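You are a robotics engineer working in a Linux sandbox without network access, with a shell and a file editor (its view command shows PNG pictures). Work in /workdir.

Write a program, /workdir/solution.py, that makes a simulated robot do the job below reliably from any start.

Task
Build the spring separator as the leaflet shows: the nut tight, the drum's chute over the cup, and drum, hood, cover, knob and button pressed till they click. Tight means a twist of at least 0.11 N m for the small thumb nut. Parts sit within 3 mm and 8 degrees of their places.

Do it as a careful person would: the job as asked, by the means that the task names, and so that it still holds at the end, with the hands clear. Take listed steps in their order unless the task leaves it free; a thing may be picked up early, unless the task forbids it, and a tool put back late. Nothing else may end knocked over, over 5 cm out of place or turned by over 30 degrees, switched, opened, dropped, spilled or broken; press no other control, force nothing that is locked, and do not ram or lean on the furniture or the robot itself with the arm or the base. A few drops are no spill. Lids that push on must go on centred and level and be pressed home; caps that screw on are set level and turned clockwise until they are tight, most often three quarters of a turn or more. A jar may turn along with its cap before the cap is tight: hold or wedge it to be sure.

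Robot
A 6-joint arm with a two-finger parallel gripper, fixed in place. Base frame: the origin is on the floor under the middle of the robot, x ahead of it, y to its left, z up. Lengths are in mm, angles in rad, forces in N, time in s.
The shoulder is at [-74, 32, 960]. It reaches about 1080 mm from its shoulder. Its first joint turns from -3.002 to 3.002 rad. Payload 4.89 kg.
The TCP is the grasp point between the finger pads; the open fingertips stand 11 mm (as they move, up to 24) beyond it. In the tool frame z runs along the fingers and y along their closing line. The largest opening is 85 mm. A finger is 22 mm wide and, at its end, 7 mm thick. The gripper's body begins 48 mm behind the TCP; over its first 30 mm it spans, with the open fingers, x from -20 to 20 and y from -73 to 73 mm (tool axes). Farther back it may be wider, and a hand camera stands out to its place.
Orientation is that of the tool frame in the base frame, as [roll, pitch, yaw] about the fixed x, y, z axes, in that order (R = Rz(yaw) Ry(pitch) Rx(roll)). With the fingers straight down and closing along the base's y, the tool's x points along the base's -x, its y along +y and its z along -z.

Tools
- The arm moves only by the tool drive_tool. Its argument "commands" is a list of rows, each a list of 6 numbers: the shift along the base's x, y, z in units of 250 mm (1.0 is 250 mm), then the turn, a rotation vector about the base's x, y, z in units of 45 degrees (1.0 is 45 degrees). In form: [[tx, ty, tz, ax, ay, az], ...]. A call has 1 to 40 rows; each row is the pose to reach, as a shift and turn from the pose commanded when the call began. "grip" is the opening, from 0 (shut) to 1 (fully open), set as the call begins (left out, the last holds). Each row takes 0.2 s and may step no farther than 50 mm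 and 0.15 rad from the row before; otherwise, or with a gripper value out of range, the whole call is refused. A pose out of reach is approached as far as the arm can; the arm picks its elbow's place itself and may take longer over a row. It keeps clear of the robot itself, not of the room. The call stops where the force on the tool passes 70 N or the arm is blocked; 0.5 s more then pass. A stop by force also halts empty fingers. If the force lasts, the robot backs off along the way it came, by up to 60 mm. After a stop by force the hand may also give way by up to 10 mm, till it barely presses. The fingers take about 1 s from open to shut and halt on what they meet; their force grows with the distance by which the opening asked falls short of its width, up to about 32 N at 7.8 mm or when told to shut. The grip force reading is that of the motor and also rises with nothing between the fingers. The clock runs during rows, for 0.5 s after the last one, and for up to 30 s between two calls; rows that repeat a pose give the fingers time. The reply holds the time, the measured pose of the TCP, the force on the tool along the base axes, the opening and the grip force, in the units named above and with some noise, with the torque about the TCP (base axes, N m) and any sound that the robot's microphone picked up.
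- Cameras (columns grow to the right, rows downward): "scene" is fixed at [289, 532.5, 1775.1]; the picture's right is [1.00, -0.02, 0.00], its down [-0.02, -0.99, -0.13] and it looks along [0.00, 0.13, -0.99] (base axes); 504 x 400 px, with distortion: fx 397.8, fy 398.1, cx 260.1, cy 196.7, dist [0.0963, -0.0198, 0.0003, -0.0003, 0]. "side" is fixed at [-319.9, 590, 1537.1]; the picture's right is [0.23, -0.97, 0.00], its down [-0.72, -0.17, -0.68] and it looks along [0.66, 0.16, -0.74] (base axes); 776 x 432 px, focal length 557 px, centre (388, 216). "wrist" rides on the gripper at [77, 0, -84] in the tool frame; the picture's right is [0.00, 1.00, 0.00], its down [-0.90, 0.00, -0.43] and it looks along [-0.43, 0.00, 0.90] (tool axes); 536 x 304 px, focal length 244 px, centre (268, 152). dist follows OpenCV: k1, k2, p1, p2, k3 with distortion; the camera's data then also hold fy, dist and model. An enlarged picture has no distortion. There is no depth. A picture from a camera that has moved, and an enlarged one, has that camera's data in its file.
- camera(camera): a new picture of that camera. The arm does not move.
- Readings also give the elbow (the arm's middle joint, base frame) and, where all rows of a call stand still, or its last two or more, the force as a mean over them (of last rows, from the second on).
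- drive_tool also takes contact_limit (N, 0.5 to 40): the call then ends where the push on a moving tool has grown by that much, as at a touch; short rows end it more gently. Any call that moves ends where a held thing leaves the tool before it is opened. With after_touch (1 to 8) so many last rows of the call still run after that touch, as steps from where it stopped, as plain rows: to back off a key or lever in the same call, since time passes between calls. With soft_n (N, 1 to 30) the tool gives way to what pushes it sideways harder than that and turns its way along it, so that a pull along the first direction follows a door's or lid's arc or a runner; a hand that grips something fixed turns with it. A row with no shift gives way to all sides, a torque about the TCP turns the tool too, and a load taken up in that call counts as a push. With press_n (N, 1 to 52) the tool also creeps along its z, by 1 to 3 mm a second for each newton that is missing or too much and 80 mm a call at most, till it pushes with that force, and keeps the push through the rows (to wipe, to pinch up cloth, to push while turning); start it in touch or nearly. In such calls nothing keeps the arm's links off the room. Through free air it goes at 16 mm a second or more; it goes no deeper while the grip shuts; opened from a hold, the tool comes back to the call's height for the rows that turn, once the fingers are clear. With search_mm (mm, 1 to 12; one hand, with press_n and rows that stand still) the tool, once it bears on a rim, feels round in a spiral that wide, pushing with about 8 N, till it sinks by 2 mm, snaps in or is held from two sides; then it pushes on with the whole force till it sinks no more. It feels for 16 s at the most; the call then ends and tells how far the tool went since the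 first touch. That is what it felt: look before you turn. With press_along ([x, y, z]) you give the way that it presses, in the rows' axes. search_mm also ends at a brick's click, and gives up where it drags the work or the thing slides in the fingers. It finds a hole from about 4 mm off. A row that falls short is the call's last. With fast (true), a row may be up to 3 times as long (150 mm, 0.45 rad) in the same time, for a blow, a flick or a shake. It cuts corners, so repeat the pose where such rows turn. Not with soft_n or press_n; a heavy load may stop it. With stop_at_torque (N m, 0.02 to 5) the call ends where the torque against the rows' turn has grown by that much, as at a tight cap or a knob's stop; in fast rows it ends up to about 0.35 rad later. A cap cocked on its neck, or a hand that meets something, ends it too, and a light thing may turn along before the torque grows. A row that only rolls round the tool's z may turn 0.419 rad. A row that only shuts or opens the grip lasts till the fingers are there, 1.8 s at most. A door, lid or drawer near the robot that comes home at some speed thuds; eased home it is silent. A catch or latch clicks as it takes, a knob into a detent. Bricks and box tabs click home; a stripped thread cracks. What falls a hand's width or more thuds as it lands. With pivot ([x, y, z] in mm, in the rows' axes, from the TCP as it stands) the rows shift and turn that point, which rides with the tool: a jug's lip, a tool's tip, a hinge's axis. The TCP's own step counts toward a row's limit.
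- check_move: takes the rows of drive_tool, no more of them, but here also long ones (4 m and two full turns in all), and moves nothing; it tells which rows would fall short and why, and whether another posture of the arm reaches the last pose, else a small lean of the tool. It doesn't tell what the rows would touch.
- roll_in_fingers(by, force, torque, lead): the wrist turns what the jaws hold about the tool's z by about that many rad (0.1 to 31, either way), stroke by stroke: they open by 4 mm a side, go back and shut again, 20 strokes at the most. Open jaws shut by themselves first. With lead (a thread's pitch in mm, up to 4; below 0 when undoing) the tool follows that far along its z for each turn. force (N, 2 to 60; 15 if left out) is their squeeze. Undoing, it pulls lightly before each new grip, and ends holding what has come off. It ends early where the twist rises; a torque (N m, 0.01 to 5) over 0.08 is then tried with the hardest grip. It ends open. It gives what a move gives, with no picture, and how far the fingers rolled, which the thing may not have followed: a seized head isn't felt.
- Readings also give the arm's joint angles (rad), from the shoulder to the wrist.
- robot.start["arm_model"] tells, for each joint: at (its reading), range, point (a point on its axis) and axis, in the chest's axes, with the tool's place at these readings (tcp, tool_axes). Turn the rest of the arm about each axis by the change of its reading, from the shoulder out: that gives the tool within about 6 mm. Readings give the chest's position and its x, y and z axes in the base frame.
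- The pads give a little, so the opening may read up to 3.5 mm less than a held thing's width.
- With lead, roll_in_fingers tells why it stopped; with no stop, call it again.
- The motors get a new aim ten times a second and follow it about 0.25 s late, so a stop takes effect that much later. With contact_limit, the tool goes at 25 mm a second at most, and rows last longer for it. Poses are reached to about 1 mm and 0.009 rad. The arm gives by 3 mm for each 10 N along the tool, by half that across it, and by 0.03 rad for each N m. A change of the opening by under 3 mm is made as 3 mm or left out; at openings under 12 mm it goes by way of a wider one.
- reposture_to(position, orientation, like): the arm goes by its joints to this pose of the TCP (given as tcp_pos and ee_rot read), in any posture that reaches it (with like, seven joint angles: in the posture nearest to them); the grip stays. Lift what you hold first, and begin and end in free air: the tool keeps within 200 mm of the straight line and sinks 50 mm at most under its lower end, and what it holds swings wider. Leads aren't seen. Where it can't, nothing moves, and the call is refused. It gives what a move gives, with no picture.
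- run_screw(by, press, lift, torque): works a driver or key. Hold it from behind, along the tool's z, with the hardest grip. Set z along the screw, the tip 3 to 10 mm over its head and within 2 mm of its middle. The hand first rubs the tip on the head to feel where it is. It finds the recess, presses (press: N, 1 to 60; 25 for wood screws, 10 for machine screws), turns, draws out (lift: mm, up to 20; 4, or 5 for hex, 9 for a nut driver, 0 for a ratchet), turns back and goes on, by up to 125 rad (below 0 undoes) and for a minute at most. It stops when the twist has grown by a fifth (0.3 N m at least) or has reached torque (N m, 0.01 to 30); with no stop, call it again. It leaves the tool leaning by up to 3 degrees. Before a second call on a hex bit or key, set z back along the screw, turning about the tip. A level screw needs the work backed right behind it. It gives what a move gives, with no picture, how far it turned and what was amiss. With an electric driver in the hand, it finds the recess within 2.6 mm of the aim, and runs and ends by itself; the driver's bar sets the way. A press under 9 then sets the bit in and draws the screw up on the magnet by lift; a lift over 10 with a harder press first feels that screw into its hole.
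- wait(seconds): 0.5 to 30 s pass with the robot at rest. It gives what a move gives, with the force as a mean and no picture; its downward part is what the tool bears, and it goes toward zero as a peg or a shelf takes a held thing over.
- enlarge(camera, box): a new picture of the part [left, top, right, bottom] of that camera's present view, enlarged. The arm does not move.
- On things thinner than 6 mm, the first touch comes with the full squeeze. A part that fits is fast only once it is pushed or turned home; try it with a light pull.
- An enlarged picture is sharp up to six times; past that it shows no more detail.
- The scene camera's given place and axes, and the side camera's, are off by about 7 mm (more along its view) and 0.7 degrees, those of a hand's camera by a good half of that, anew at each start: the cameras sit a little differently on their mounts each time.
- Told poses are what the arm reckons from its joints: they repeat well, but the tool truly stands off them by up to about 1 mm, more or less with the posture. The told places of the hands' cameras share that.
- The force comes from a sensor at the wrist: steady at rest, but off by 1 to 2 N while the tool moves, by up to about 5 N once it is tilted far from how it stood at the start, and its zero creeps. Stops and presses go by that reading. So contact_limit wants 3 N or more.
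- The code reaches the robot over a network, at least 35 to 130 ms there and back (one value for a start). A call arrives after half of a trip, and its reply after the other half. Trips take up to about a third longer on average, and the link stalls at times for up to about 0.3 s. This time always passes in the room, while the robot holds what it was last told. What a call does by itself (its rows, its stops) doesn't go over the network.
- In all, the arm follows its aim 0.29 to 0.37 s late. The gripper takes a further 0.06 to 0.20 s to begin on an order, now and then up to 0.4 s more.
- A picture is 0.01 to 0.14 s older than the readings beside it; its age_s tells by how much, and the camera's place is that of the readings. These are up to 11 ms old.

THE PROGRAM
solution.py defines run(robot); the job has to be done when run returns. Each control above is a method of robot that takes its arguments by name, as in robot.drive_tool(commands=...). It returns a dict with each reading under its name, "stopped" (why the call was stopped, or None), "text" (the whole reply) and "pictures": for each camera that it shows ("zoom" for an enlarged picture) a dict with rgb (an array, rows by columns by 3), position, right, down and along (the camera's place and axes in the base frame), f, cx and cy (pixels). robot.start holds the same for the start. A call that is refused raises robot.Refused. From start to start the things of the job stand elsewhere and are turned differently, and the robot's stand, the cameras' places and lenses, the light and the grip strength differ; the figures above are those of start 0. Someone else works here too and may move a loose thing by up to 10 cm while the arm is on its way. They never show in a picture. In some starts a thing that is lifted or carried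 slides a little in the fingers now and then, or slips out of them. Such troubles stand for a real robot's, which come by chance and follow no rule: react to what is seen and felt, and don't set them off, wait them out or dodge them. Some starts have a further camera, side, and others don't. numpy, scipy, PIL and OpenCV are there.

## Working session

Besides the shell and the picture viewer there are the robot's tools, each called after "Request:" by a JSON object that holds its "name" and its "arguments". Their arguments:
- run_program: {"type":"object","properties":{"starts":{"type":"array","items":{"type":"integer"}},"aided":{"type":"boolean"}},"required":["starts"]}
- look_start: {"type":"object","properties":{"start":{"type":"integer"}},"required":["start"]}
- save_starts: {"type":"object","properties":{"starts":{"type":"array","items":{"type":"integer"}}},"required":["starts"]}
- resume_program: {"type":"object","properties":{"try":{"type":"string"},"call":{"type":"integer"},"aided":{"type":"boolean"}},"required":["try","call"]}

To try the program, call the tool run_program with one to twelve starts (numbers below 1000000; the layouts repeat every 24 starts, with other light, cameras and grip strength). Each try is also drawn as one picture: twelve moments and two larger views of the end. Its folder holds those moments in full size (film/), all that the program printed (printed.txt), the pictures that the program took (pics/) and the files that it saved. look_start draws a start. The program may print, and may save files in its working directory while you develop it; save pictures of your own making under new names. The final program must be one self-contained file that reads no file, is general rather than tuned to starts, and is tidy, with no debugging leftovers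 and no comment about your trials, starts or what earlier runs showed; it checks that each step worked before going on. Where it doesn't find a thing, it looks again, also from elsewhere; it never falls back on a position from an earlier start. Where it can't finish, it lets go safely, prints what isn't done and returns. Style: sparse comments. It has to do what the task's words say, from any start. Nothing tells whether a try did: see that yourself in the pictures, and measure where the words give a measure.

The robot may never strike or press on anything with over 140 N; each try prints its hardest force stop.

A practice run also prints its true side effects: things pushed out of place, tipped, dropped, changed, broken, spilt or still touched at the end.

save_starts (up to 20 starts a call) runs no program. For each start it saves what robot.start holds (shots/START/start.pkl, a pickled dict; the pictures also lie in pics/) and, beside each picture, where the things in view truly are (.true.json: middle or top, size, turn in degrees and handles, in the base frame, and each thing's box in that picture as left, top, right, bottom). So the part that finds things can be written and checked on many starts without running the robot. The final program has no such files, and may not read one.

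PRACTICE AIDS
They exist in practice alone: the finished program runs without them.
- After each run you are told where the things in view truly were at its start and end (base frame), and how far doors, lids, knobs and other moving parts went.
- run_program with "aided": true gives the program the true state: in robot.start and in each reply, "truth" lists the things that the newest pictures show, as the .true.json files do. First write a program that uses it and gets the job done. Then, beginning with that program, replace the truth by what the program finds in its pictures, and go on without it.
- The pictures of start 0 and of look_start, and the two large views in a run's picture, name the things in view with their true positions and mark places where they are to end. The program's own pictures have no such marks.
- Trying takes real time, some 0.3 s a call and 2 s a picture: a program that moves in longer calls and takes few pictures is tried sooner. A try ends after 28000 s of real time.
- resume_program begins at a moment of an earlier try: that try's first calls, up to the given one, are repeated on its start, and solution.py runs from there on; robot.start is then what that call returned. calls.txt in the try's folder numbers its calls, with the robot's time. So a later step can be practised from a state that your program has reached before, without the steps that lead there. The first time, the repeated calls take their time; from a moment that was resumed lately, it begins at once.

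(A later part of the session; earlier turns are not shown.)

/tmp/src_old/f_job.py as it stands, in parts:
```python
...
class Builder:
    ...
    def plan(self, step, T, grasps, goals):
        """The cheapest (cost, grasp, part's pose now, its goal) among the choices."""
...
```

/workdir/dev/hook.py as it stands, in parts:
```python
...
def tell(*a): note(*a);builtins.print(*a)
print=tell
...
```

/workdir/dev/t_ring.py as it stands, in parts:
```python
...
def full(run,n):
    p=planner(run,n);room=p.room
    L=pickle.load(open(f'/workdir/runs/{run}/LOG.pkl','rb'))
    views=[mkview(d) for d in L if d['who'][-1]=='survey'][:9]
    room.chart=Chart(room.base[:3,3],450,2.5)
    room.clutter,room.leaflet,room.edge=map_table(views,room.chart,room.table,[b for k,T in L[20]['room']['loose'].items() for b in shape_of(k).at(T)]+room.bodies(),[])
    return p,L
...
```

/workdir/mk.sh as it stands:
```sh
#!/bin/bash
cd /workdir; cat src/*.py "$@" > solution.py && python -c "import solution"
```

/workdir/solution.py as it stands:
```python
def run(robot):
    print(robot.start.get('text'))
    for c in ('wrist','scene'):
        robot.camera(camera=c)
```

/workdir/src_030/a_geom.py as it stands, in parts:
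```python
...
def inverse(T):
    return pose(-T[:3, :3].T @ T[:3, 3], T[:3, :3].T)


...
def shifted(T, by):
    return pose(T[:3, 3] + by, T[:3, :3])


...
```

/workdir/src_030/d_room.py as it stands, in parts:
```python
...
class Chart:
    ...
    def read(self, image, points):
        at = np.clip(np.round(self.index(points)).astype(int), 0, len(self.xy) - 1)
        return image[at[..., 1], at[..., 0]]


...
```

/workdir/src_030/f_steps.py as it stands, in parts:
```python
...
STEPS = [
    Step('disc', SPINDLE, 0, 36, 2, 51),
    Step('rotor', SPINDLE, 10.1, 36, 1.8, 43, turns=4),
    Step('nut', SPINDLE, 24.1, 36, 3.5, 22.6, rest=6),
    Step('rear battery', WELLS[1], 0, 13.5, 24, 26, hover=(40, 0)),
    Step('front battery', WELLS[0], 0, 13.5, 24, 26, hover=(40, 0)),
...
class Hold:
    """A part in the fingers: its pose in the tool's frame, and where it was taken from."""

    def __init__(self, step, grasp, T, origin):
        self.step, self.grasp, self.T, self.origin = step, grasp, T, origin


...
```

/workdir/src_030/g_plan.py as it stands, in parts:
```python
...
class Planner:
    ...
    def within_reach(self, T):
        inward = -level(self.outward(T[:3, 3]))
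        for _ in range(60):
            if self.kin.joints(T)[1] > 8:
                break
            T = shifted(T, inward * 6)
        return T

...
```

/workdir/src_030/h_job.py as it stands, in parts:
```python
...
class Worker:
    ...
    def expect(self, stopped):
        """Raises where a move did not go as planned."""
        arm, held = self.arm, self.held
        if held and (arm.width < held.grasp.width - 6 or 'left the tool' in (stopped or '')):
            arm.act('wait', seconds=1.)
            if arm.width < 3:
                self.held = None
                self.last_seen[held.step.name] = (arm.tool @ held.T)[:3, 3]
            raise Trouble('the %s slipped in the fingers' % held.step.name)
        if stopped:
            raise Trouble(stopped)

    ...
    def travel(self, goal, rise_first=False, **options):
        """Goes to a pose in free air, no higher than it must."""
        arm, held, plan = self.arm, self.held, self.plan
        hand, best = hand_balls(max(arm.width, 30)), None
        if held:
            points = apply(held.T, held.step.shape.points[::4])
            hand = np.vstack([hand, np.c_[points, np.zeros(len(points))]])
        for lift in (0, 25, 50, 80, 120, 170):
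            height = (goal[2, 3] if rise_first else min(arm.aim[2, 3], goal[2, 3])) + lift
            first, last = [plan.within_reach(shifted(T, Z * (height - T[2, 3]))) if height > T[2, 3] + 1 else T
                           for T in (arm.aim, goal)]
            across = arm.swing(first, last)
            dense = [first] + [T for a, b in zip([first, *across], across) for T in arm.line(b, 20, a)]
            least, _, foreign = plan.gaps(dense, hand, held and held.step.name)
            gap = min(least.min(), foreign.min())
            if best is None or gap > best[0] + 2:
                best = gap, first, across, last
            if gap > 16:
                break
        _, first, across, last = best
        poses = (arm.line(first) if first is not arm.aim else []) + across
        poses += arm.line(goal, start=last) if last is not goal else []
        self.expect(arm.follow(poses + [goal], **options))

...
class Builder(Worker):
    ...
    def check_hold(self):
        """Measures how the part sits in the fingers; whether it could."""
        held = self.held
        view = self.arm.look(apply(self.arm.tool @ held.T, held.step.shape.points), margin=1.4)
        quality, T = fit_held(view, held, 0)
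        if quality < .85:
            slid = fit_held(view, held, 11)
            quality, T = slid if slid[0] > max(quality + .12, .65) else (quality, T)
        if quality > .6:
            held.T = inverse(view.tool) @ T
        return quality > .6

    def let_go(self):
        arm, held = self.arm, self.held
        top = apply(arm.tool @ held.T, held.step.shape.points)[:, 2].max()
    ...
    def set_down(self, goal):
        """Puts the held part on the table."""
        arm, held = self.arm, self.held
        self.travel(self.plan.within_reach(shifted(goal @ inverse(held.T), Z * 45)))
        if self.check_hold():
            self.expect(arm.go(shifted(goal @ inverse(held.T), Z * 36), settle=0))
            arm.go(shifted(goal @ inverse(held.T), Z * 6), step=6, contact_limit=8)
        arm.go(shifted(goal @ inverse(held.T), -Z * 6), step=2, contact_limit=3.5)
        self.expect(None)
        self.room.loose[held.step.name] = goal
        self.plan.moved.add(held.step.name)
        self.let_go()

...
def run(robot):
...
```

```bash
cd /workdir && python - <<'E'
import re
def sub(f,a,b):
    s=open(f).read();assert s.count(a)==1,(f,a,s.count(a));open(f,'w').write(s.replace(a,b))
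sub('src/f_steps.py','''    """A part in the fingers: its pose in the tool's frame, and where it was taken from."""

    def __init__(self, step, grasp, T, origin):
        self.step, self.grasp, self.T, self.origin = step, grasp, T, origin
''','''    """A part in the fingers: its pose in the tool's frame, how far that may be off, and where it was taken from."""

    def __init__(self, step, grasp, T, origin):
        self.step, self.grasp, self.T, self.origin = step, grasp, T, origin
        self.least_width, self.doubt = grasp.width - 6, 0.

    def distrust(self):
        self.doubt = self.step.shape.span / 2
''')
sub('src/h_job.py','''        if held and (arm.width < held.grasp.width - 6 or 'left the tool' in (stopped or '')):
            arm.act('wait', seconds=1.)
            if arm.width < 3:
                self.held = None
                self.last_seen[held.step.name] = (arm.tool @ held.T)[:3, 3]
''','''        if held and (arm.width < held.least_width or 'left the tool' in (stopped or '')):
            arm.act('wait', seconds=1.)
            held.least_width = 3
            held.distrust()
            if arm.width < 3:
                self.held = None
                self.last_seen[held.step.name] = (arm.tool @ held.T)[:3, 3]
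''')
sub('src/h_job.py','np.c_[points, np.zeros(len(points))]','np.c_[points, np.full(len(points), held.doubt)]')
sub('src/h_job.py','''        if quality > .6:
            held.T = inverse(view.tool) @ T
        return quality > .6
''','''        if quality > .6:
            held.T = inverse(view.tool) @ T
        else:
            held.distrust()
        return quality > .6
''')
sub('src/h_job.py','''        self.travel(self.plan.within_reach(shifted(goal @ inverse(held.T), Z * 45)))
''','''        self.travel(self.plan.within_reach(shifted(goal @ inverse(held.T), Z * (45 + held.doubt))))
''')
sub('src/h_job.py','''step=2, contact_limit=3.5)
        self.expect(None)
''','''step=2, contact_limit=3.5)
        if arm.width < 3:
            self.expect(None)
''')
sub('src/h_job.py','''        held = self.held
        goals = [(held.origin''','''        self.expect(None)
        held = self.held
        goals = [(held.origin''')
E
cat > dev/inject3.py <<'E'


# ---- fault injection: the believed hold is off
RNG=[None];PLAN={}
_binit=Builder.__init__
def binit(self,robot):
    _binit(self,robot)
    RNG[0]=r=np.random.default_rng(int(robot.start['pictures']['scene']['rgb'].astype(int).sum())%100000)
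    PLAN.update(off={s.name for s in STEPS if r.random()<.35 or s.name=='drum'});self.arm.owner=self
Builder.__init__=binit
_pick=Builder.pick
def pick(self,step,grasp,T):
    _pick(self,step,grasp,T)
    if step.name in PLAN['off']:
        PLAN['off'].discard(step.name);h=self.held;by=RNG[0].uniform(.3,.5)*step.shape.span
        h.T=shifted(h.T,-Z*by);slip=RNG[0].random()<.5
        tell('OFF',NCALL[0],step.name,round(by),slip)
        if slip: h.least_width=999
Builder.pick=pick
E
python - <<'E'
import sys;sys.path.insert(0,'/workdir')
import subprocess;subprocess.run(['/workdir/mk.sh'])
import solution as S
print([(s.name,round(s.shape.span),s.width) for s in S.STEPS])
E
sed -n 61,118p src/f_steps.py; ./mk.sh dev/hook.py dev/inject3.py
```

```text
[('disc', 52, 51), ('rotor', 45, 43), ('nut', 26, 22.6), ('rear battery', 56, 26), ('front battery', 56, 26), ('button', 22, 17), ('knob', 28, 22), ('cover', 100, 42), ('cup', 57, 44), ('drum', 112, 59.2), ('ring', 61, 59.1), ('hood', 62, 59.1), ('hopper', 62, 50)]
def upright_grasps(step, leaning=False, low=None):
    """Grasps on a standing part; one that fits into the cup's ring may also be taken above that ring."""
    low, grasps = low or step.tips, []
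    heights = [low, 6.2] if low < 6 and step.width < 46 else [low]
    for tips, tilt in product(heights, np.radians([0, -8, 8, -16, 16, -24, 24, -32, 32, -44, -56])):
        if step.kind == 'cover':
            ways = [(0, 74), (PI, 74), (PI / 2, 42), (-PI / 2, 42)]
        elif step.kind == 'drum':
            ways = [(k * PI + a, step.width) for k in (0, 1) for a in (0, -.25, .25, -.5, .5)]
        elif step.kind == 'rotor':
            ways = [(k * PI / 6, step.width) for k in range(0, 12, 1 if leaning and tips == low else 3)]
        else:
            ways = [(0, step.width)]
        for yaw, width in ways:
            R = tool_axes(yaw, tilt)
            point = Z * (tips + 4.75 + 3 * abs(np.sin(tilt)))
            inner = np.array([-5 * np.sin(tilt), 0, reach_out(width) - 4.75])
            cost = 14 * tilt ** 2 + 2 * abs(tilt) + 8 * (tips > low)
            grasps.append(Grasp(pose(point - R @ inner, R), width, tilt, cost))
    return grasps


def upward(T):
    """The way up in a lying part's frame, square to its axis."""
    return unit(T[2, :3] * [1, 1, 0])


def side_grasps(step, T, leans, low=False):
    """Grasps on a lying part, the hand leaning towards the part's top by the given angles."""
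    up, height = upward(T), step.shape.height
    width = step.width if step.kind != 'cover' else 74. if abs(up[0]) > .7 else 42.
    if step.kind in ('drum', 'cover'):
        places = [({'drum': 25., 'cover': 30.}[step.kind], 10.)]
    elif step.kind == 'hopper':
        places, width = ([(2., 5.)], 22.2) if low else ([(30., 8.), (30., 4.)], width)
    else:
        places = [(height * .5, 5.), (height * (.35 if low else .65), 4.), (height * (.3 if low else .7), 1.)]
    grasps = []
    for lean in leans:
        z = -(up * np.cos(lean) + Z * np.sin(lean))
        for y in (np.cross(up, Z), np.cross(Z, up)):
            R = np.stack([np.cross(y, z), y, z], 1)
            grasps += [Grasp(pose(Z * along - z * (reach_out(width) - deep), R), width, lean, 2 * rank, axial=True)
                       for rank, (along, deep) in enumerate(places)]
    return grasps


def end_grasps(step, T, leans):
    """Grasps on both ends of a lying part, the hand leaning sideways by the given angles."""
    if step.kind not in ('battery', 'cover', 'cup', 'drum'):
        return []
    up, width = upward(T), step.shape.height
    top = Z * width / 2 + up * (step.shape.bodies[-1 if step.kind == 'drum' else 0] @ up).max()
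    ways = [(-(up * np.cos(lean) + np.cross(up, Z) * np.sin(lean)), y, lean) for lean in leans for y in (Z, -Z)]
    return [Grasp(pose(top - z * (reach_out(width) - 15), np.stack([np.cross(y, z), y, z], 1)), width, lean, 2, True)
            for z, y, lean in ways]
```

Request:
{"name": "run_program", "arguments": {"starts": [7202,7207,7208,7209]}}

```text
start 7202: the program ran to its end; ended at 1079 s after 600 calls; force stops 0; side effects: none; picture: runs/034_start7202/film.png
truly, at the start (base frame, mm): separator base middle [550.0, 514.0, 779.0], turned -46.0 degrees; floor disc middle [332.0, 482.0, 745.0], turned -50.0 degrees; rotor middle [434.0, 390.0, 747.0], turned -114.0 degrees; catch cup middle [712.0, 542.0, 758.0], turned 159.0 degrees; baffle ring middle [405.0, 627.0, 749.0], turned -31.0 degrees; hopper middle [569.0, 659.0, 758.0], turned 47.0 degrees; battery middle [785.0, 463.0, 765.0], turned -177.0 degrees; battery middle [453.0, 468.0, 765.0], turned 85.0 degrees; small thumb nut middle [489.0, 317.0, 747.0], turned -17.0 degrees; separator drum middle [469.0, 714.0, 765.0], turned 110.0 degrees; drum hood middle [268.0, 586.0, 750.0], turned -47.0 degrees; battery cover middle [703.0, 386.0, 761.0], turned -76.0 degrees; speed knob middle [382.0, 525.0, 749.0], turned -169.0 degrees; run button middle [664.0, 578.0, 747.0], turned -127.0 degrees; locating pin middle [670.0, 212.0, 764.0], turned -45.0 degrees; punch middle [700.0, 242.0, 767.0], turned -45.0 degrees
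truly, at the end (base frame, mm): separator base middle [546.0, 513.0, 779.0], turned -45.0 degrees; floor disc middle [505.0, 561.0, 787.0], turned -1.0 degrees; rotor middle [505.0, 560.0, 799.0], turned -135.0 degrees; catch cup middle [553.0, 512.0, 800.0], turned -166.0 degrees; baffle ring middle [505.0, 560.0, 855.0], turned 34.0 degrees; hopper middle [506.0, 560.0, 883.0], turned 89.0 degrees; battery middle [625.0, 483.0, 807.0], turned 178.0 degrees; battery middle [603.0, 460.0, 807.0], turned 110.0 degrees; small thumb nut middle [505.0, 560.0, 813.0], turned 16.0 degrees; separator drum middle [514.0, 552.0, 818.0], turned -45.0 degrees; drum hood middle [505.0, 560.0, 866.0], turned -61.0 degrees; battery cover middle [614.0, 471.0, 809.0], turned -44.0 degrees; speed knob middle [572.0, 428.0, 791.0], turned -164.0 degrees; run button middle [535.0, 463.0, 790.0], turned -76.0 degrees; separator leaflet middle [761.0, 744.0, 873.0], turned -54.0 degrees; wedge cord lock middle [309.0, 751.0, 746.0], turned -70.0 degrees
OFF 121 rotor 21 False
OFF 186 rear battery 28 True
OFF 223 front battery 19 True
OFF 264 button 8 True
OFF 332 cover 39 True
OFF 424 drum 49 True
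OFF 523 hood 28 False
OFF 568 hopper 25 False
real 1221 s, 600 calls

start 7207: the program ran to its end; ended at 827 s after 456 calls; force stops 0; side effects: none; picture: runs/034_start7207/film.png
truly, at the start (base frame, mm): separator base middle [324.0, 860.0, 779.0], turned -91.0 degrees; floor disc middle [152.0, 622.0, 745.0], turned -63.0 degrees; rotor middle [259.0, 671.0, 747.0], turned -3.0 degrees; catch cup middle [509.0, 645.0, 758.0], turned 177.0 degrees; baffle ring middle [100.0, 738.0, 749.0], turned 30.0 degrees; hopper middle [201.0, 789.0, 758.0], turned 148.0 degrees; battery middle [213.0, 909.0, 765.0], turned -95.0 degrees; battery middle [432.0, 821.0, 765.0], turned 37.0 degrees; small thumb nut middle [417.0, 703.0, 747.0], turned -112.0 degrees; separator drum middle [73.0, 900.0, 765.0], turned 139.0 degrees; drum hood middle [63.0, 640.0, 750.0], turned 23.0 degrees; battery cover middle [514.0, 878.0, 761.0], turned 114.0 degrees; speed knob middle [441.0, 627.0, 749.0], turned 153.0 degrees; run button middle [346.0, 650.0, 747.0], turned -131.0 degrees; triangle ring middle [-13.0, 662.0, 745.0], turned 20.0 degrees; round ring middle [-68.0, 730.0, 745.0], turned 0.0 degrees
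truly, at the end (base frame, mm): separator base middle [315.0, 828.0, 779.0], turned -90.0 degrees; floor disc middle [321.0, 890.0, 787.0], turned -84.0 degrees; rotor middle [321.0, 890.0, 799.0], turned 180.0 degrees; catch cup middle [320.0, 822.0, 800.0], turned -173.0 degrees; baffle ring middle [321.0, 891.0, 855.0], turned 49.0 degrees; hopper middle [321.0, 890.0, 883.0], turned -153.0 degrees; battery middle [349.0, 750.0, 807.0], turned -42.0 degrees; battery middle [316.0, 750.0, 807.0], turned -23.0 degrees; small thumb nut middle [321.0, 890.0, 813.0], turned -69.0 degrees; separator drum middle [321.0, 878.0, 818.0], turned -91.0 degrees; drum hood middle [321.0, 890.0, 866.0], turned -107.0 degrees; battery cover middle [333.0, 750.0, 809.0], turned 89.0 degrees; speed knob middle [273.0, 751.0, 791.0], turned 102.0 degrees; run button middle [272.0, 801.0, 790.0], turned 168.0 degrees; separator leaflet middle [240.0, 1108.0, 873.0], turned -3.0 degrees; stop collar middle [615.0, 860.0, 754.0], turned 0.0 degrees
OFF 51 rotor 21 True
OFF 158 front battery 21 False
OFF 197 button 9 False
OFF 315 drum 49 False
OFF 426 hopper 30 False
real 923 s, 456 calls

start 7208: the program ran to its end; ended at 922 s after 532 calls; force stops 0; side effects: none; picture: runs/034_start7208/film.png
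truly, at the start (base frame, mm): separator base middle [198.0, 689.0, 779.0], turned -3.0 degrees; floor disc middle [86.0, 529.0, 745.0], turned 11.0 degrees; rotor middle [270.0, 539.0, 747.0], turned -32.0 degrees; catch cup middle [350.0, 538.0, 758.0], turned -27.0 degrees; baffle ring middle [-17.0, 665.0, 749.0], turned 88.0 degrees; hopper middle [111.0, 803.0, 758.0], turned -13.0 degrees; battery middle [418.0, 570.0, 765.0], turned 98.0 degrees; battery middle [409.0, 721.0, 765.0], turned 100.0 degrees; small thumb nut middle [130.0, 591.0, 747.0], turned 19.0 degrees; separator drum middle [9.0, 825.0, 776.0], turned -47.0 degrees; drum hood middle [-12.0, 560.0, 750.0], turned 34.0 degrees; battery cover middle [347.0, 827.0, 761.0], turned 108.0 degrees; speed knob middle [472.0, 532.0, 749.0], turned -172.0 degrees; run button middle [407.0, 671.0, 747.0], turned 70.0 degrees; locating pin middle [524.0, 574.0, 764.0], turned 0.0 degrees; locating pin middle [566.0, 574.0, 764.0], turned 0.0 degrees
truly, at the end (base frame, mm): separator base middle [199.0, 688.0, 779.0], turned -2.0 degrees; floor disc middle [137.0, 696.0, 787.0], turned -83.0 degrees; rotor middle [136.0, 696.0, 799.0], turned 0.0 degrees; catch cup middle [205.0, 693.0, 800.0], turned -106.0 degrees; baffle ring middle [136.0, 695.0, 855.0], turned 56.0 degrees; hopper middle [136.0, 695.0, 883.0], turned 98.0 degrees; battery middle [277.0, 719.0, 807.0], turned 166.0 degrees; battery middle [276.0, 687.0, 807.0], turned 98.0 degrees; small thumb nut middle [137.0, 695.0, 813.0], turned -25.0 degrees; separator drum middle [149.0, 695.0, 818.0], turned -2.0 degrees; drum hood middle [137.0, 695.0, 866.0], turned -8.0 degrees; battery cover middle [277.0, 703.0, 809.0], turned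 -2.0 degrees; speed knob middle [275.0, 643.0, 791.0], turned -167.0 degrees; run button middle [225.0, 644.0, 790.0], turned 107.0 degrees; wedge cord lock middle [-112.0, 700.0, 746.0], turned -25.0 degrees; triangle ring middle [-113.0, 562.0, 745.0], turned 20.0 degrees
OFF 30 disc 24 False
OFF 112 rear battery 28 True
OFF 172 button 7 True
OFF 307 drum 50 False
OFF 426 hopper 24 True
real 994 s, 532 calls

start 7209: the program ran to its end; ended at 757 s after 417 calls; force stops 0; side effects: none; picture: runs/034_start7209/film.png
truly, at the start (base frame, mm): separator base middle [130.0, 673.0, 779.0], turned -6.0 degrees; floor disc middle [278.0, 545.0, 745.0], turned -133.0 degrees; rotor middle [166.0, 554.0, 747.0], turned 33.0 degrees; catch cup middle [372.0, 533.0, 758.0], turned -107.0 degrees; baffle ring middle [-88.0, 696.0, 749.0], turned 29.0 degrees; hopper middle [55.0, 826.0, 758.0], turned 73.0 degrees; battery middle [147.0, 812.0, 765.0], turned 13.0 degrees; battery middle [368.0, 735.0, 765.0], turned -92.0 degrees; small thumb nut middle [294.0, 699.0, 747.0], turned -53.0 degrees; separator drum middle [236.0, 811.0, 765.0], turned -106.0 degrees; drum hood middle [-70.0, 555.0, 750.0], turned 148.0 degrees; battery cover middle [369.0, 931.0, 761.0], turned 115.0 degrees; speed knob middle [320.0, 776.0, 749.0], turned -95.0 degrees; run button middle [287.0, 618.0, 747.0], turned -36.0 degrees
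truly, at the end (base frame, mm): separator base middle [130.0, 673.0, 779.0], turned -6.0 degrees; floor disc middle [69.0, 684.0, 787.0], turned 121.0 degrees; rotor middle [70.0, 684.0, 799.0], turned -96.0 degrees; catch cup middle [137.0, 677.0, 800.0], turned -33.0 degrees; baffle ring middle [70.0, 684.0, 855.0], turned 83.0 degrees; hopper middle [69.0, 684.0, 883.0], turned 107.0 degrees; battery middle [211.0, 699.0, 807.0], turned 97.0 degrees; battery middle [208.0, 666.0, 807.0], turned -127.0 degrees; small thumb nut middle [69.0, 684.0, 813.0], turned -16.0 degrees; separator drum middle [81.0, 683.0, 818.0], turned -7.0 degrees; drum hood middle [69.0, 684.0, 866.0], turned 162.0 degrees; battery cover middle [210.0, 682.0, 809.0], turned -6.0 degrees; speed knob middle [203.0, 623.0, 791.0], turned -1.0 degrees; run button middle [154.0, 627.0, 790.0], turned 58.0 degrees; wedge cord lock middle [-162.0, 700.0, 746.0], turned -25.0 degrees; separator leaflet middle [76.0, 998.0, 873.0], turned 2.0 degrees
OFF 62 rotor 15 True
OFF 101 nut 10 False
OFF 125 rear battery 17 False
OFF 194 knob 12 False
OFF 287 drum 35 True
real 805 s, 417 calls
```

```bash
cd /workdir && ./mk.sh && cp solution.py solution_035.py && awk 'length>120' solution.py; grep -c "inject\|hook\|truth" solution.py; diff solution_030.py solution.py
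```

```text
0
1231c1231
<     """A part in the fingers: its pose in the tool's frame, and where it was taken from."""
---
>     """A part in the fingers: its pose in the tool's frame, how far that may be off, and where it was taken from."""
1234a1235,1238
>         self.least_width, self.doubt = grasp.width - 6, 0.
> 
>     def distrust(self):
>         self.doubt = self.step.shape.span / 2
1463c1467
<         if held and (arm.width < held.grasp.width - 6 or 'left the tool' in (stopped or '')):
---
>         if held and (arm.width < held.least_width or 'left the tool' in (stopped or '')):
1464a1469,1470
>             held.least_width = 3
>             held.distrust()
1483c1489
<             hand = np.vstack([hand, np.c_[points, np.zeros(len(points))]])
---
>             hand = np.vstack([hand, np.c_[points, np.full(len(points), held.doubt)]])
1809a1816,1817
>         else:
>             held.distrust()
1823c1831
<         self.travel(self.plan.within_reach(shifted(goal @ inverse(held.T), Z * 45)))
---
>         self.travel(self.plan.within_reach(shifted(goal @ inverse(held.T), Z * (45 + held.doubt))))
1828c1836,1837
<         self.expect(None)
---
>         if arm.width < 3:
>             self.expect(None)
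1834a1844
>         self.expect(None)
```

Request:
{"name": "run_program", "arguments": {"starts": [7212,7213,7214,7215,7216,7217,7218,7219,7220,7221,7222,7223]}}

```text
start 7212: the program ran to its end; ended at 301 s after 242 calls; force stops 0; side effects: none; picture: runs/035_start7212/film.png
truly, at the start (base frame, mm): separator base middle [672.0, 453.0, 779.0], turned -45.0 degrees; floor disc middle [598.0, 311.0, 745.0], turned -103.0 degrees; rotor middle [674.0, 270.0, 747.0], turned 32.0 degrees; catch cup middle [719.0, 222.0, 758.0], turned -45.0 degrees; baffle ring middle [558.0, 644.0, 749.0], turned -37.0 degrees; hopper middle [542.0, 401.0, 758.0], turned -88.0 degrees; battery middle [737.0, 527.0, 765.0], turned -154.0 degrees; battery middle [794.0, 285.0, 765.0], turned -10.0 degrees; small thumb nut middle [459.0, 557.0, 747.0], turned 55.0 degrees; separator drum middle [662.0, 725.0, 765.0], turned 51.0 degrees; drum hood middle [477.0, 485.0, 750.0], turned 34.0 degrees; battery cover middle [868.0, 449.0, 761.0], turned 20.0 degrees; speed knob middle [842.0, 262.0, 749.0], turned 7.0 degrees; run button middle [494.0, 356.0, 747.0], turned 174.0 degrees; triangle ring middle [353.0, 583.0, 745.0], turned -25.0 degrees
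truly, at the end (base frame, mm): separator base middle [672.0, 453.0, 779.0], turned -45.0 degrees; floor disc middle [598.0, 311.0, 745.0], turned -103.0 degrees; rotor middle [674.0, 270.0, 747.0], turned 32.0 degrees; catch cup middle [719.0, 222.0, 758.0], turned -45.0 degrees; baffle ring middle [558.0, 644.0, 749.0], turned -37.0 degrees; hopper middle [542.0, 401.0, 758.0], turned -88.0 degrees; battery middle [737.0, 527.0, 765.0], turned -154.0 degrees; battery middle [794.0, 285.0, 765.0], turned -10.0 degrees; small thumb nut middle [459.0, 557.0, 747.0], turned 55.0 degrees; separator drum middle [662.0, 725.0, 765.0], turned 51.0 degrees; drum hood middle [477.0, 485.0, 750.0], turned 34.0 degrees; battery cover middle [868.0, 449.0, 761.0], turned 20.0 degrees; speed knob middle [842.0, 262.0, 749.0], turned 7.0 degrees; run button middle [494.0, 356.0, 747.0], turned 174.0 degrees; locating pin middle [812.0, 141.0, 764.0], turned -45.0 degrees; punch middle [841.0, 171.0, 767.0], turned -45.0 degrees
Stopped: the disc was not found. Not done: disc, rotor, nut, rear battery, front battery, button, knob, cover, cup, drum, ring, hood, hopper.

start 7213: the program ran to its end; ended at 1016 s after 540 calls; force stops 0; side effects: none; picture: runs/035_start7213/film.png
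truly, at the start (base frame, mm): separator base middle [268.0, 716.0, 779.0], turned -7.0 degrees; floor disc middle [126.0, 592.0, 745.0], turned 82.0 degrees; rotor middle [200.0, 601.0, 747.0], turned -5.0 degrees; catch cup middle [497.0, 633.0, 758.0], turned -110.0 degrees; baffle ring middle [100.0, 687.0, 749.0], turned -88.0 degrees; hopper middle [293.0, 883.0, 758.0], turned 124.0 degrees; battery middle [433.0, 736.0, 765.0], turned 174.0 degrees; battery middle [485.0, 737.0, 765.0], turned -155.0 degrees; small thumb nut middle [22.0, 579.0, 747.0], turned 76.0 degrees; separator drum middle [62.0, 801.0, 765.0], turned 44.0 degrees; drum hood middle [15.0, 649.0, 750.0], turned -89.0 degrees; battery cover middle [529.0, 882.0, 761.0], turned -111.0 degrees; speed knob middle [351.0, 583.0, 749.0], turned -68.0 degrees; run button middle [435.0, 589.0, 747.0], turned -99.0 degrees; locating pin middle [574.0, 624.0, 764.0], turned 0.0 degrees; punch middle [574.0, 666.0, 767.0], turned 0.0 degrees
truly, at the end (base frame, mm): separator base middle [268.0, 715.0, 779.0], turned -7.0 degrees; floor disc middle [207.0, 728.0, 787.0], turned 45.0 degrees; rotor middle [207.0, 728.0, 799.0], turned -7.0 degrees; catch cup middle [274.0, 720.0, 800.0], turned -88.0 degrees; baffle ring middle [207.0, 728.0, 855.0], turned 5.0 degrees; hopper middle [207.0, 727.0, 883.0], turned 118.0 degrees; battery middle [350.0, 740.0, 807.0], turned -103.0 degrees; battery middle [346.0, 708.0, 807.0], turned -132.0 degrees; small thumb nut middle [207.0, 728.0, 813.0], turned 14.0 degrees; separator drum middle [219.0, 726.0, 818.0], turned -7.0 degrees; drum hood middle [207.0, 728.0, 866.0], turned -66.0 degrees; battery cover middle [348.0, 724.0, 809.0], turned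 -7.0 degrees; speed knob middle [340.0, 664.0, 791.0], turned -75.0 degrees; run button middle [291.0, 669.0, 790.0], turned -55.0 degrees; wedge cord lock middle [-62.0, 750.0, 746.0], turned -25.0 degrees; triangle ring middle [-63.0, 612.0, 745.0], turned 20.0 degrees

start 7214: the program ran to its end; ended at 659 s after 361 calls; force stops 0; side effects: none; picture: runs/035_start7214/film.png
truly, at the start (base frame, mm): separator base middle [305.0, 695.0, 779.0], turned 0.0 degrees; floor disc middle [185.0, 570.0, 745.0], turned -105.0 degrees; rotor middle [258.0, 549.0, 747.0], turned 1.0 degrees; catch cup middle [530.0, 578.0, 758.0], turned -93.0 degrees; baffle ring middle [94.0, 673.0, 749.0], turned -106.0 degrees; hopper middle [276.0, 805.0, 758.0], turned -22.0 degrees; battery middle [542.0, 653.0, 765.0], turned 109.0 degrees; battery middle [476.0, 649.0, 765.0], turned -54.0 degrees; small thumb nut middle [381.0, 821.0, 747.0], turned 0.0 degrees; separator drum middle [77.0, 899.0, 765.0], turned 4.0 degrees; drum hood middle [95.0, 559.0, 750.0], turned 7.0 degrees; battery cover middle [346.0, 525.0, 761.0], turned -73.0 degrees; speed knob middle [364.0, 600.0, 749.0], turned 70.0 degrees; run button middle [175.0, 511.0, 747.0], turned 150.0 degrees
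truly, at the end (base frame, mm): separator base middle [305.0, 695.0, 779.0], turned 0.0 degrees; floor disc middle [243.0, 701.0, 787.0], turned -115.0 degrees; rotor middle [243.0, 701.0, 799.0], turned 90.0 degrees; catch cup middle [311.0, 701.0, 800.0], turned -123.0 degrees; baffle ring middle [243.0, 701.0, 855.0], turned -65.0 degrees; hopper middle [243.0, 700.0, 883.0], turned -81.0 degrees; battery middle [383.0, 696.0, 807.0], turned 119.0 degrees; battery middle [383.0, 729.0, 807.0], turned 36.0 degrees; small thumb nut middle [243.0, 700.0, 813.0], turned -25.0 degrees; separator drum middle [255.0, 700.0, 818.0], turned 0.0 degrees; drum hood middle [243.0, 700.0, 866.0], turned 56.0 degrees; battery cover middle [383.0, 713.0, 809.0], turned 180.0 degrees; speed knob middle [383.0, 653.0, 791.0], turned 60.0 degrees; run button middle [333.0, 652.0, 790.0], turned 141.0 degrees; separator leaflet middle [377.0, 966.0, 873.0], turned -4.0 degrees; wedge cord lock middle [-12.0, 700.0, 746.0], turned -25.0 degrees

start 7215: the program ran to its end; ended at 672 s after 381 calls; force stops 0; side effects: none; picture: runs/035_start7215/film.png
truly, at the start (base frame, mm): separator base middle [746.0, 3.0, 779.0], turned -101.0 degrees; floor disc middle [583.0, 133.0, 745.0], turned -95.0 degrees; rotor middle [619.0, 9.0, 747.0], turned -57.0 degrees; catch cup middle [601.0, -144.0, 758.0], turned 152.0 degrees; baffle ring middle [709.0, 198.0, 749.0], turned -74.0 degrees; hopper middle [877.0, 31.0, 758.0], turned -121.0 degrees; battery middle [859.0, -230.0, 765.0], turned -6.0 degrees; battery middle [909.0, -177.0, 765.0], turned -136.0 degrees; small thumb nut middle [803.0, 172.0, 747.0], turned 120.0 degrees; separator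 drum middle [900.0, 157.0, 765.0], turned -7.0 degrees; drum hood middle [584.0, 212.0, 750.0], turned -92.0 degrees; battery cover middle [779.0, -234.0, 761.0], turned 0.0 degrees; speed knob middle [796.0, -165.0, 749.0], turned 162.0 degrees; run button middle [630.0, -55.0, 747.0], turned 49.0 degrees; triangle ring middle [612.0, 313.0, 745.0], turned -70.0 degrees; round ring middle [680.0, 368.0, 745.0], turned -90.0 degrees
truly, at the end (base frame, mm): separator base middle [746.0, 3.0, 779.0], turned -101.0 degrees; floor disc middle [763.0, 63.0, 787.0], turned -86.0 degrees; rotor middle [763.0, 63.0, 799.0], turned -101.0 degrees; catch cup middle [750.0, -4.0, 800.0], turned -169.0 degrees; baffle ring middle [763.0, 64.0, 855.0], turned -25.0 degrees; hopper middle [762.0, 63.0, 883.0], turned -161.0 degrees; battery middle [733.0, -74.0, 807.0], turned -17.0 degrees; battery middle [765.0, -80.0, 807.0], turned -177.0 degrees; small thumb nut middle [763.0, 63.0, 813.0], turned 133.0 degrees; separator drum middle [760.0, 51.0, 818.0], turned -101.0 degrees; drum hood middle [763.0, 63.0, 866.0], turned -53.0 degrees; battery cover middle [749.0, -77.0, 809.0], turned -101.0 degrees; speed knob middle [690.0, -66.0, 791.0], turned -119.0 degrees; run button middle [698.0, -16.0, 790.0], turned 59.0 degrees; wedge cord lock middle [750.0, 312.0, 746.0], turned -115.0 degrees; separator leaflet middle [1070.0, -33.0, 873.0], turned -94.0 degrees

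start 7216: the program ran to its end; ended at 727 s after 408 calls; force stops 0; side effects: none; picture: runs/035_start7216/film.png
truly, at the start (base frame, mm): separator base middle [528.0, -470.0, 779.0], turned -134.0 degrees; floor disc middle [496.0, -272.0, 745.0], turned 94.0 degrees; rotor middle [437.0, -410.0, 747.0], turned 130.0 degrees; catch cup middle [361.0, -469.0, 758.0], turned 84.0 degrees; baffle ring middle [655.0, -257.0, 749.0], turned -137.0 degrees; hopper middle [791.0, -427.0, 758.0], turned 24.0 degrees; battery middle [494.0, -698.0, 765.0], turned 171.0 degrees; battery middle [402.0, -323.0, 765.0], turned -135.0 degrees; small thumb nut middle [214.0, -520.0, 747.0], turned 44.0 degrees; separator drum middle [719.0, -354.0, 765.0], turned 48.0 degrees; drum hood middle [591.0, -192.0, 750.0], turned -91.0 degrees; battery cover middle [579.0, -600.0, 761.0], turned 145.0 degrees; speed knob middle [674.0, -512.0, 749.0], turned 164.0 degrees; run button middle [370.0, -655.0, 747.0], turned 112.0 degrees; locating pin middle [212.0, -600.0, 764.0], turned -135.0 degrees; punch middle [242.0, -629.0, 767.0], turned -135.0 degrees
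truly, at the end (base frame, mm): separator base middle [528.0, -470.0, 779.0], turned -134.0 degrees; floor disc middle [575.0, -429.0, 787.0], turned 10.0 degrees; rotor middle [574.0, -429.0, 799.0], turned 136.0 degrees; catch cup middle [527.0, -478.0, 800.0], turned 130.0 degrees; baffle ring middle [575.0, -428.0, 855.0], turned -141.0 degrees; hopper middle [575.0, -429.0, 883.0], turned 21.0 degrees; battery middle [500.0, -550.0, 807.0], turned -153.0 degrees; battery middle [475.0, -527.0, 807.0], turned -88.0 degrees; small thumb nut middle [574.0, -429.0, 813.0], turned 15.0 degrees; separator drum middle [566.0, -437.0, 818.0], turned -135.0 degrees; drum hood middle [574.0, -429.0, 866.0], turned -125.0 degrees; battery cover middle [487.0, -539.0, 809.0], turned -134.0 degrees; speed knob middle [444.0, -497.0, 791.0], turned -180.0 degrees; run button middle [477.0, -460.0, 790.0], turned -162.0 degrees; wedge cord lock middle [751.0, -239.0, 746.0], turned -160.0 degrees; separator leaflet middle [682.0, -745.0, 873.0], turned -136.0 degrees

start 7217: the program ran to its end; ended at 834 s after 470 calls; force stops 0; side effects: none; picture: runs/035_start7217/film.png
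truly, at the start (base frame, mm): separator base middle [629.0, 343.0, 779.0], turned -50.0 degrees; floor disc middle [423.0, 398.0, 745.0], turned -48.0 degrees; rotor middle [443.0, 308.0, 747.0], turned -13.0 degrees; catch cup middle [677.0, 154.0, 758.0], turned 112.0 degrees; baffle ring middle [449.0, 499.0, 749.0], turned -64.0 degrees; hopper middle [671.0, 489.0, 758.0], turned 171.0 degrees; battery middle [784.0, 260.0, 765.0], turned 64.0 degrees; battery middle [724.0, 197.0, 765.0], turned 28.0 degrees; small thumb nut middle [486.0, 250.0, 747.0], turned 91.0 degrees; separator drum middle [526.0, 571.0, 776.0], turned -80.0 degrees; drum hood middle [336.0, 461.0, 750.0], turned -36.0 degrees; battery cover middle [781.0, 376.0, 761.0], turned -154.0 degrees; speed knob middle [706.0, 414.0, 749.0], turned -118.0 degrees; run button middle [373.0, 352.0, 747.0], turned -121.0 degrees; locating pin middle [741.0, 71.0, 764.0], turned -45.0 degrees; punch middle [771.0, 101.0, 767.0], turned -45.0 degrees
truly, at the end (base frame, mm): separator base middle [629.0, 343.0, 779.0], turned -50.0 degrees; floor disc middle [593.0, 393.0, 787.0], turned -128.0 degrees; rotor middle [593.0, 394.0, 799.0], turned -50.0 degrees; catch cup middle [636.0, 341.0, 800.0], turned 111.0 degrees; baffle ring middle [593.0, 394.0, 855.0], turned -63.0 degrees; hopper middle [592.0, 393.0, 883.0], turned -168.0 degrees; battery middle [680.0, 284.0, 807.0], turned 124.0 degrees; battery middle [704.0, 305.0, 807.0], turned 84.0 degrees; small thumb nut middle [593.0, 393.0, 813.0], turned 54.0 degrees; separator drum middle [600.0, 384.0, 818.0], turned -51.0 degrees; drum hood middle [593.0, 393.0, 866.0], turned 4.0 degrees; battery cover middle [693.0, 294.0,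 809.0], turned 130.0 degrees; speed knob middle [647.0, 256.0, 791.0], turned -98.0 degrees; run button middle [614.0, 293.0, 790.0], turned -141.0 degrees; separator leaflet middle [850.0, 537.0, 873.0], turned -48.0 degrees; wedge cord lock middle [380.0, 610.0, 746.0], turned -70.0 degrees

start 7218: the program ran to its end; ended at 683 s after 380 calls; force stops 0; side effects: none; picture: runs/035_start7218/film.png
truly, at the start (base frame, mm): separator base middle [389.0, 594.0, 779.0], turned -45.0 degrees; floor disc middle [219.0, 590.0, 745.0], turned -47.0 degrees; rotor middle [449.0, 429.0, 747.0], turned -151.0 degrees; catch cup middle [593.0, 499.0, 758.0], turned 57.0 degrees; baffle ring middle [288.0, 495.0, 749.0], turned -138.0 degrees; hopper middle [486.0, 724.0, 758.0], turned -102.0 degrees; battery middle [546.0, 424.0, 765.0], turned 145.0 degrees; battery middle [351.0, 463.0, 765.0], turned -66.0 degrees; small thumb nut middle [598.0, 582.0, 747.0], turned -110.0 degrees; separator drum middle [268.0, 795.0, 765.0], turned 45.0 degrees; drum hood middle [385.0, 385.0, 750.0], turned 138.0 degrees; battery cover middle [477.0, 344.0, 761.0], turned -58.0 degrees; speed knob middle [700.0, 581.0, 749.0], turned -82.0 degrees; run button middle [495.0, 482.0, 747.0], turned 0.0 degrees; locating pin middle [529.0, 283.0, 764.0], turned -45.0 degrees
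truly, at the end (base frame, mm): separator base middle [388.0, 594.0, 779.0], turned -45.0 degrees; floor disc middle [348.0, 641.0, 787.0], turned 18.0 degrees; rotor middle [348.0, 641.0, 799.0], turned 135.0 degrees; catch cup middle [396.0, 593.0, 800.0], turned 142.0 degrees; baffle ring middle [348.0, 642.0, 855.0], turned -143.0 degrees; hopper middle [348.0, 641.0, 883.0], turned -126.0 degrees; battery middle [444.0, 540.0, 807.0], turned -179.0 degrees; battery middle [467.0, 563.0, 807.0], turned -73.0 degrees; small thumb nut middle [348.0, 641.0, 813.0], turned -103.0 degrees; separator drum middle [356.0, 633.0, 818.0], turned -45.0 degrees; drum hood middle [348.0, 641.0, 866.0], turned -157.0 degrees; battery cover middle [456.0, 552.0, 809.0], turned -45.0 degrees; speed knob middle [414.0, 509.0, 791.0], turned -117.0 degrees; run button middle [378.0, 544.0, 790.0], turned -75.0 degrees; wedge cord lock middle [168.0, 822.0, 746.0], turned -70.0 degrees; separator leaflet middle [606.0, 840.0, 873.0], turned -44.0 degrees

start 7219: the program ran to its end; ended at 723 s after 401 calls; force stops 0; side effects: none; picture: runs/035_start7219/film.png
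truly, at the start (base frame, mm): separator base middle [305.0, 695.0, 779.0], turned 0.0 degrees; floor disc middle [213.0, 580.0, 745.0], turned -2.0 degrees; rotor middle [300.0, 551.0, 747.0], turned -100.0 degrees; catch cup middle [481.0, 640.0, 758.0], turned 96.0 degrees; baffle ring middle [104.0, 681.0, 749.0], turned 2.0 degrees; hopper middle [240.0, 807.0, 758.0], turned 109.0 degrees; battery middle [450.0, 538.0, 765.0], turned -79.0 degrees; battery middle [513.0, 558.0, 765.0], turned -121.0 degrees; small thumb nut middle [569.0, 526.0, 747.0], turned -147.0 degrees; separator drum middle [80.0, 771.0, 765.0], turned -4.0 degrees; drum hood middle [70.0, 592.0, 750.0], turned -80.0 degrees; battery cover middle [482.0, 776.0, 761.0], turned 19.0 degrees; speed knob middle [399.0, 808.0, 749.0], turned 116.0 degrees; run button middle [184.0, 525.0, 747.0], turned -43.0 degrees; triangle ring middle [-13.0, 562.0, 745.0], turned 20.0 degrees; round ring middle [-68.0, 630.0, 745.0], turned 0.0 degrees
truly, at the end (base frame, mm): separator base middle [305.0, 695.0, 779.0], turned 0.0 degrees; floor disc middle [243.0, 699.0, 787.0], turned -82.0 degrees; rotor middle [243.0, 700.0, 799.0], turned -90.0 degrees; catch cup middle [311.0, 699.0, 800.0], turned 86.0 degrees; baffle ring middle [243.0, 700.0, 855.0], turned 32.0 degrees; hopper middle [243.0, 700.0, 883.0], turned 129.0 degrees; battery middle [383.0, 696.0, 807.0], turned -59.0 degrees; battery middle [382.0, 729.0, 807.0], turned -82.0 degrees; small thumb nut middle [243.0, 700.0, 813.0], turned 149.0 degrees; separator drum middle [255.0, 700.0, 818.0], turned 0.0 degrees; drum hood middle [243.0, 700.0, 866.0], turned -70.0 degrees; battery cover middle [383.0, 713.0, 809.0],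 turned 180.0 degrees; speed knob middle [383.0, 653.0, 791.0], turned 67.0 degrees; run button middle [333.0, 652.0, 790.0], turned -53.0 degrees; separator leaflet middle [260.0, 1003.0, 873.0], turned 9.0 degrees; wedge cord lock middle [-12.0, 700.0, 746.0], turned -25.0 degrees

start 7220: the program ran to its end; ended at 702 s after 400 calls; force stops 0; side effects: none; picture: runs/035_start7220/film.png
truly, at the start (base frame, mm): separator base middle [305.0, 745.0, 779.0], turned 0.0 degrees; floor disc middle [201.0, 863.0, 745.0], turned 112.0 degrees; rotor middle [69.0, 650.0, 747.0], turned -17.0 degrees; catch cup middle [550.0, 603.0, 758.0], turned 17.0 degrees; baffle ring middle [342.0, 584.0, 749.0], turned 46.0 degrees; hopper middle [494.0, 897.0, 758.0], turned 147.0 degrees; battery middle [459.0, 692.0, 765.0], turned -25.0 degrees; battery middle [468.0, 570.0, 765.0], turned -135.0 degrees; small thumb nut middle [355.0, 838.0, 747.0], turned -3.0 degrees; separator drum middle [82.0, 812.0, 765.0], turned -172.0 degrees; drum hood middle [196.0, 609.0, 750.0], turned -8.0 degrees; battery cover middle [496.0, 798.0, 761.0], turned -13.0 degrees; speed knob middle [552.0, 691.0, 749.0], turned -74.0 degrees; run button middle [125.0, 656.0, 747.0], turned -155.0 degrees; locating pin middle [624.0, 624.0, 764.0], turned 0.0 degrees; punch middle [624.0, 666.0, 767.0], turned 0.0 degrees
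truly, at the end (base frame, mm): separator base middle [305.0, 745.0, 779.0], turned 0.0 degrees; floor disc middle [243.0, 750.0, 787.0], turned 62.0 degrees; rotor middle [243.0, 751.0, 799.0], turned 180.0 degrees; catch cup middle [311.0, 750.0, 800.0], turned -32.0 degrees; baffle ring middle [243.0, 750.0, 855.0], turned -14.0 degrees; hopper middle [243.0, 750.0, 883.0], turned 166.0 degrees; battery middle [383.0, 779.0, 807.0], turned 65.0 degrees; battery middle [383.0, 747.0, 807.0], turned -105.0 degrees; small thumb nut middle [243.0, 750.0, 813.0], turned -46.0 degrees; separator drum middle [255.0, 750.0, 818.0], turned 0.0 degrees; drum hood middle [243.0, 750.0, 866.0], turned -58.0 degrees; battery cover middle [383.0, 763.0, 809.0], turned -180.0 degrees; speed knob middle [383.0, 703.0, 791.0], turned -84.0 degrees; run button middle [333.0, 702.0, 790.0], turned -165.0 degrees; separator leaflet middle [221.0, 1053.0, 873.0], turned 1.0 degrees; wedge cord lock middle [-12.0, 750.0, 746.0], turned -25.0 degrees

start 7221: the program ran to its end; ended at 686 s after 399 calls; force stops 0; side effects: none; picture: runs/035_start7221/film.png
truly, at the start (base frame, mm): separator base middle [205.0, 795.0, 779.0], turned 0.0 degrees; floor disc middle [173.0, 910.0, 745.0], turned 40.0 degrees; rotor middle [383.0, 635.0, 747.0], turned -16.0 degrees; catch cup middle [405.0, 739.0, 758.0], turned -147.0 degrees; baffle ring middle [11.0, 745.0, 749.0], turned 8.0 degrees; hopper middle [274.0, 952.0, 758.0], turned 94.0 degrees; battery middle [444.0, 627.0, 765.0], turned -55.0 degrees; battery middle [101.0, 904.0, 765.0], turned 111.0 degrees; small thumb nut middle [230.0, 697.0, 747.0], turned 96.0 degrees; separator drum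 middle [-28.0, 862.0, 765.0], turned -178.0 degrees; drum hood middle [52.0, 655.0, 750.0], turned 80.0 degrees; battery cover middle [404.0, 912.0, 761.0], turned 177.0 degrees; speed knob middle [285.0, 644.0, 749.0], turned -174.0 degrees; run button middle [159.0, 654.0, 747.0], turned 38.0 degrees; triangle ring middle [-113.0, 662.0, 745.0], turned 20.0 degrees; round ring middle [-168.0, 730.0, 745.0], turned 0.0 degrees
truly, at the end (base frame, mm): separator base middle [205.0, 795.0, 779.0], turned 0.0 degrees; floor disc middle [143.0, 800.0, 787.0], turned -60.0 degrees; rotor middle [143.0, 799.0, 799.0], turned 90.0 degrees; catch cup middle [212.0, 800.0, 800.0], turned -177.0 degrees; baffle ring middle [143.0, 800.0, 855.0], turned -72.0 degrees; hopper middle [143.0, 799.0, 883.0], turned 115.0 degrees; battery middle [283.0, 796.0, 807.0], turned -35.0 degrees; battery middle [282.0, 829.0, 807.0], turned 111.0 degrees; small thumb nut middle [143.0, 800.0, 813.0], turned 50.0 degrees; separator drum middle [155.0, 800.0, 818.0], turned 0.0 degrees; drum hood middle [143.0, 800.0, 866.0], turned 80.0 degrees; battery cover middle [283.0, 813.0, 809.0], turned -180.0 degrees; speed knob middle [283.0, 753.0, 791.0], turned -174.0 degrees; run button middle [233.0, 752.0, 790.0], turned 78.0 degrees; wedge cord lock middle [-112.0, 800.0, 746.0], turned -25.0 degrees; separator leaflet middle [144.0, 1128.0, 873.0], turned 9.0 degrees

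start 7222: the program ran to its end; ended at 692 s after 393 calls; force stops 0; side effects: none; picture: runs/035_start7222/film.png
truly, at the start (base frame, mm): separator base middle [648.0, 395.0, 779.0], turned -57.0 degrees; floor disc middle [428.0, 398.0, 745.0], turned -46.0 degrees; rotor middle [545.0, 307.0, 747.0], turned 56.0 degrees; catch cup middle [686.0, 129.0, 758.0], turned -112.0 degrees; baffle ring middle [512.0, 544.0, 749.0], turned -59.0 degrees; hopper middle [619.0, 600.0, 758.0], turned -134.0 degrees; battery middle [474.0, 465.0, 765.0], turned -98.0 degrees; battery middle [790.0, 315.0, 765.0], turned -140.0 degrees; small thumb nut middle [665.0, 200.0, 747.0], turned 115.0 degrees; separator drum middle [583.0, 680.0, 765.0], turned -137.0 degrees; drum hood middle [365.0, 466.0, 750.0], turned -118.0 degrees; battery cover middle [767.0, 475.0, 761.0], turned -174.0 degrees; speed knob middle [873.0, 335.0, 749.0], turned 110.0 degrees; run button middle [728.0, 243.0, 747.0], turned -154.0 degrees; locating pin middle [776.0, 106.0, 764.0], turned -45.0 degrees; punch middle [806.0, 136.0, 767.0], turned -45.0 degrees
truly, at the end (base frame, mm): separator base middle [647.0, 395.0, 779.0], turned -57.0 degrees; floor disc middle [617.0, 449.0, 787.0], turned -142.0 degrees; rotor middle [618.0, 449.0, 799.0], turned 33.0 degrees; catch cup middle [655.0, 393.0, 800.0], turned -60.0 degrees; baffle ring middle [617.0, 449.0, 855.0], turned -105.0 degrees; hopper middle [617.0, 450.0, 883.0], turned -150.0 degrees; battery middle [718.0, 349.0, 807.0], turned -94.0 degrees; battery middle [691.0, 331.0, 807.0], turned -80.0 degrees; small thumb nut middle [617.0, 449.0, 813.0], turned 169.0 degrees; separator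 drum middle [624.0, 439.0, 818.0], turned -57.0 degrees; drum hood middle [617.0, 449.0, 866.0], turned -155.0 degrees; battery cover middle [705.0, 340.0, 809.0], turned -57.0 degrees; speed knob middle [655.0, 307.0, 791.0], turned 104.0 degrees; run button middle [627.0, 348.0, 790.0], turned -80.0 degrees; separator leaflet middle [909.0, 604.0, 873.0], turned -53.0 degrees; wedge cord lock middle [416.0, 645.0, 746.0], turned -70.0 degrees

start 7223: the program ran to its end; ended at 699 s after 399 calls; force stops 0; side effects: none; picture: runs/035_start7223/film.png
truly, at the start (base frame, mm): separator base middle [255.0, 745.0, 779.0], turned 0.0 degrees; floor disc middle [189.0, 634.0, 745.0], turned -132.0 degrees; rotor middle [333.0, 872.0, 747.0], turned 120.0 degrees; catch cup middle [382.0, 627.0, 758.0], turned -72.0 degrees; baffle ring middle [75.0, 742.0, 749.0], turned -36.0 degrees; hopper middle [186.0, 893.0, 758.0], turned 147.0 degrees; battery middle [422.0, 774.0, 765.0], turned 74.0 degrees; battery middle [161.0, 560.0, 765.0], turned 43.0 degrees; small thumb nut middle [491.0, 676.0, 747.0], turned -166.0 degrees; separator drum middle [44.0, 880.0, 765.0], turned 140.0 degrees; drum hood middle [35.0, 638.0, 750.0], turned -22.0 degrees; battery cover middle [424.0, 868.0, 761.0], turned 89.0 degrees; speed knob middle [285.0, 634.0, 749.0], turned -29.0 degrees; run button middle [450.0, 608.0, 747.0], turned 113.0 degrees; triangle ring middle [-63.0, 612.0, 745.0], turned 20.0 degrees; sample case middle [-290.0, 680.0, 750.0], turned 0.0 degrees
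truly, at the end (base frame, mm): separator base middle [255.0, 745.0, 779.0], turned 0.0 degrees; floor disc middle [193.0, 749.0, 787.0], turned 158.0 degrees; rotor middle [192.0, 750.0, 799.0], turned 180.0 degrees; catch cup middle [261.0, 750.0, 800.0], turned -172.0 degrees; baffle ring middle [193.0, 749.0, 855.0], turned 23.0 degrees; hopper middle [193.0, 749.0, 883.0], turned 177.0 degrees; battery middle [332.0, 779.0, 807.0], turned 134.0 degrees; battery middle [333.0, 746.0, 807.0], turned 43.0 degrees; small thumb nut middle [193.0, 750.0, 813.0], turned 165.0 degrees; separator drum middle [205.0, 750.0, 818.0], turned 0.0 degrees; drum hood middle [193.0, 750.0, 866.0], turned 11.0 degrees; battery cover middle [333.0, 763.0, 809.0], turned 0.0 degrees; speed knob middle [333.0, 703.0, 791.0], turned -29.0 degrees; run button middle [283.0, 702.0, 790.0], turned -157.0 degrees; wedge cord lock middle [-62.0, 750.0, 746.0], turned -25.0 degrees; separator leaflet middle [286.0, 1059.0, 873.0], turned -6.0 degrees
```

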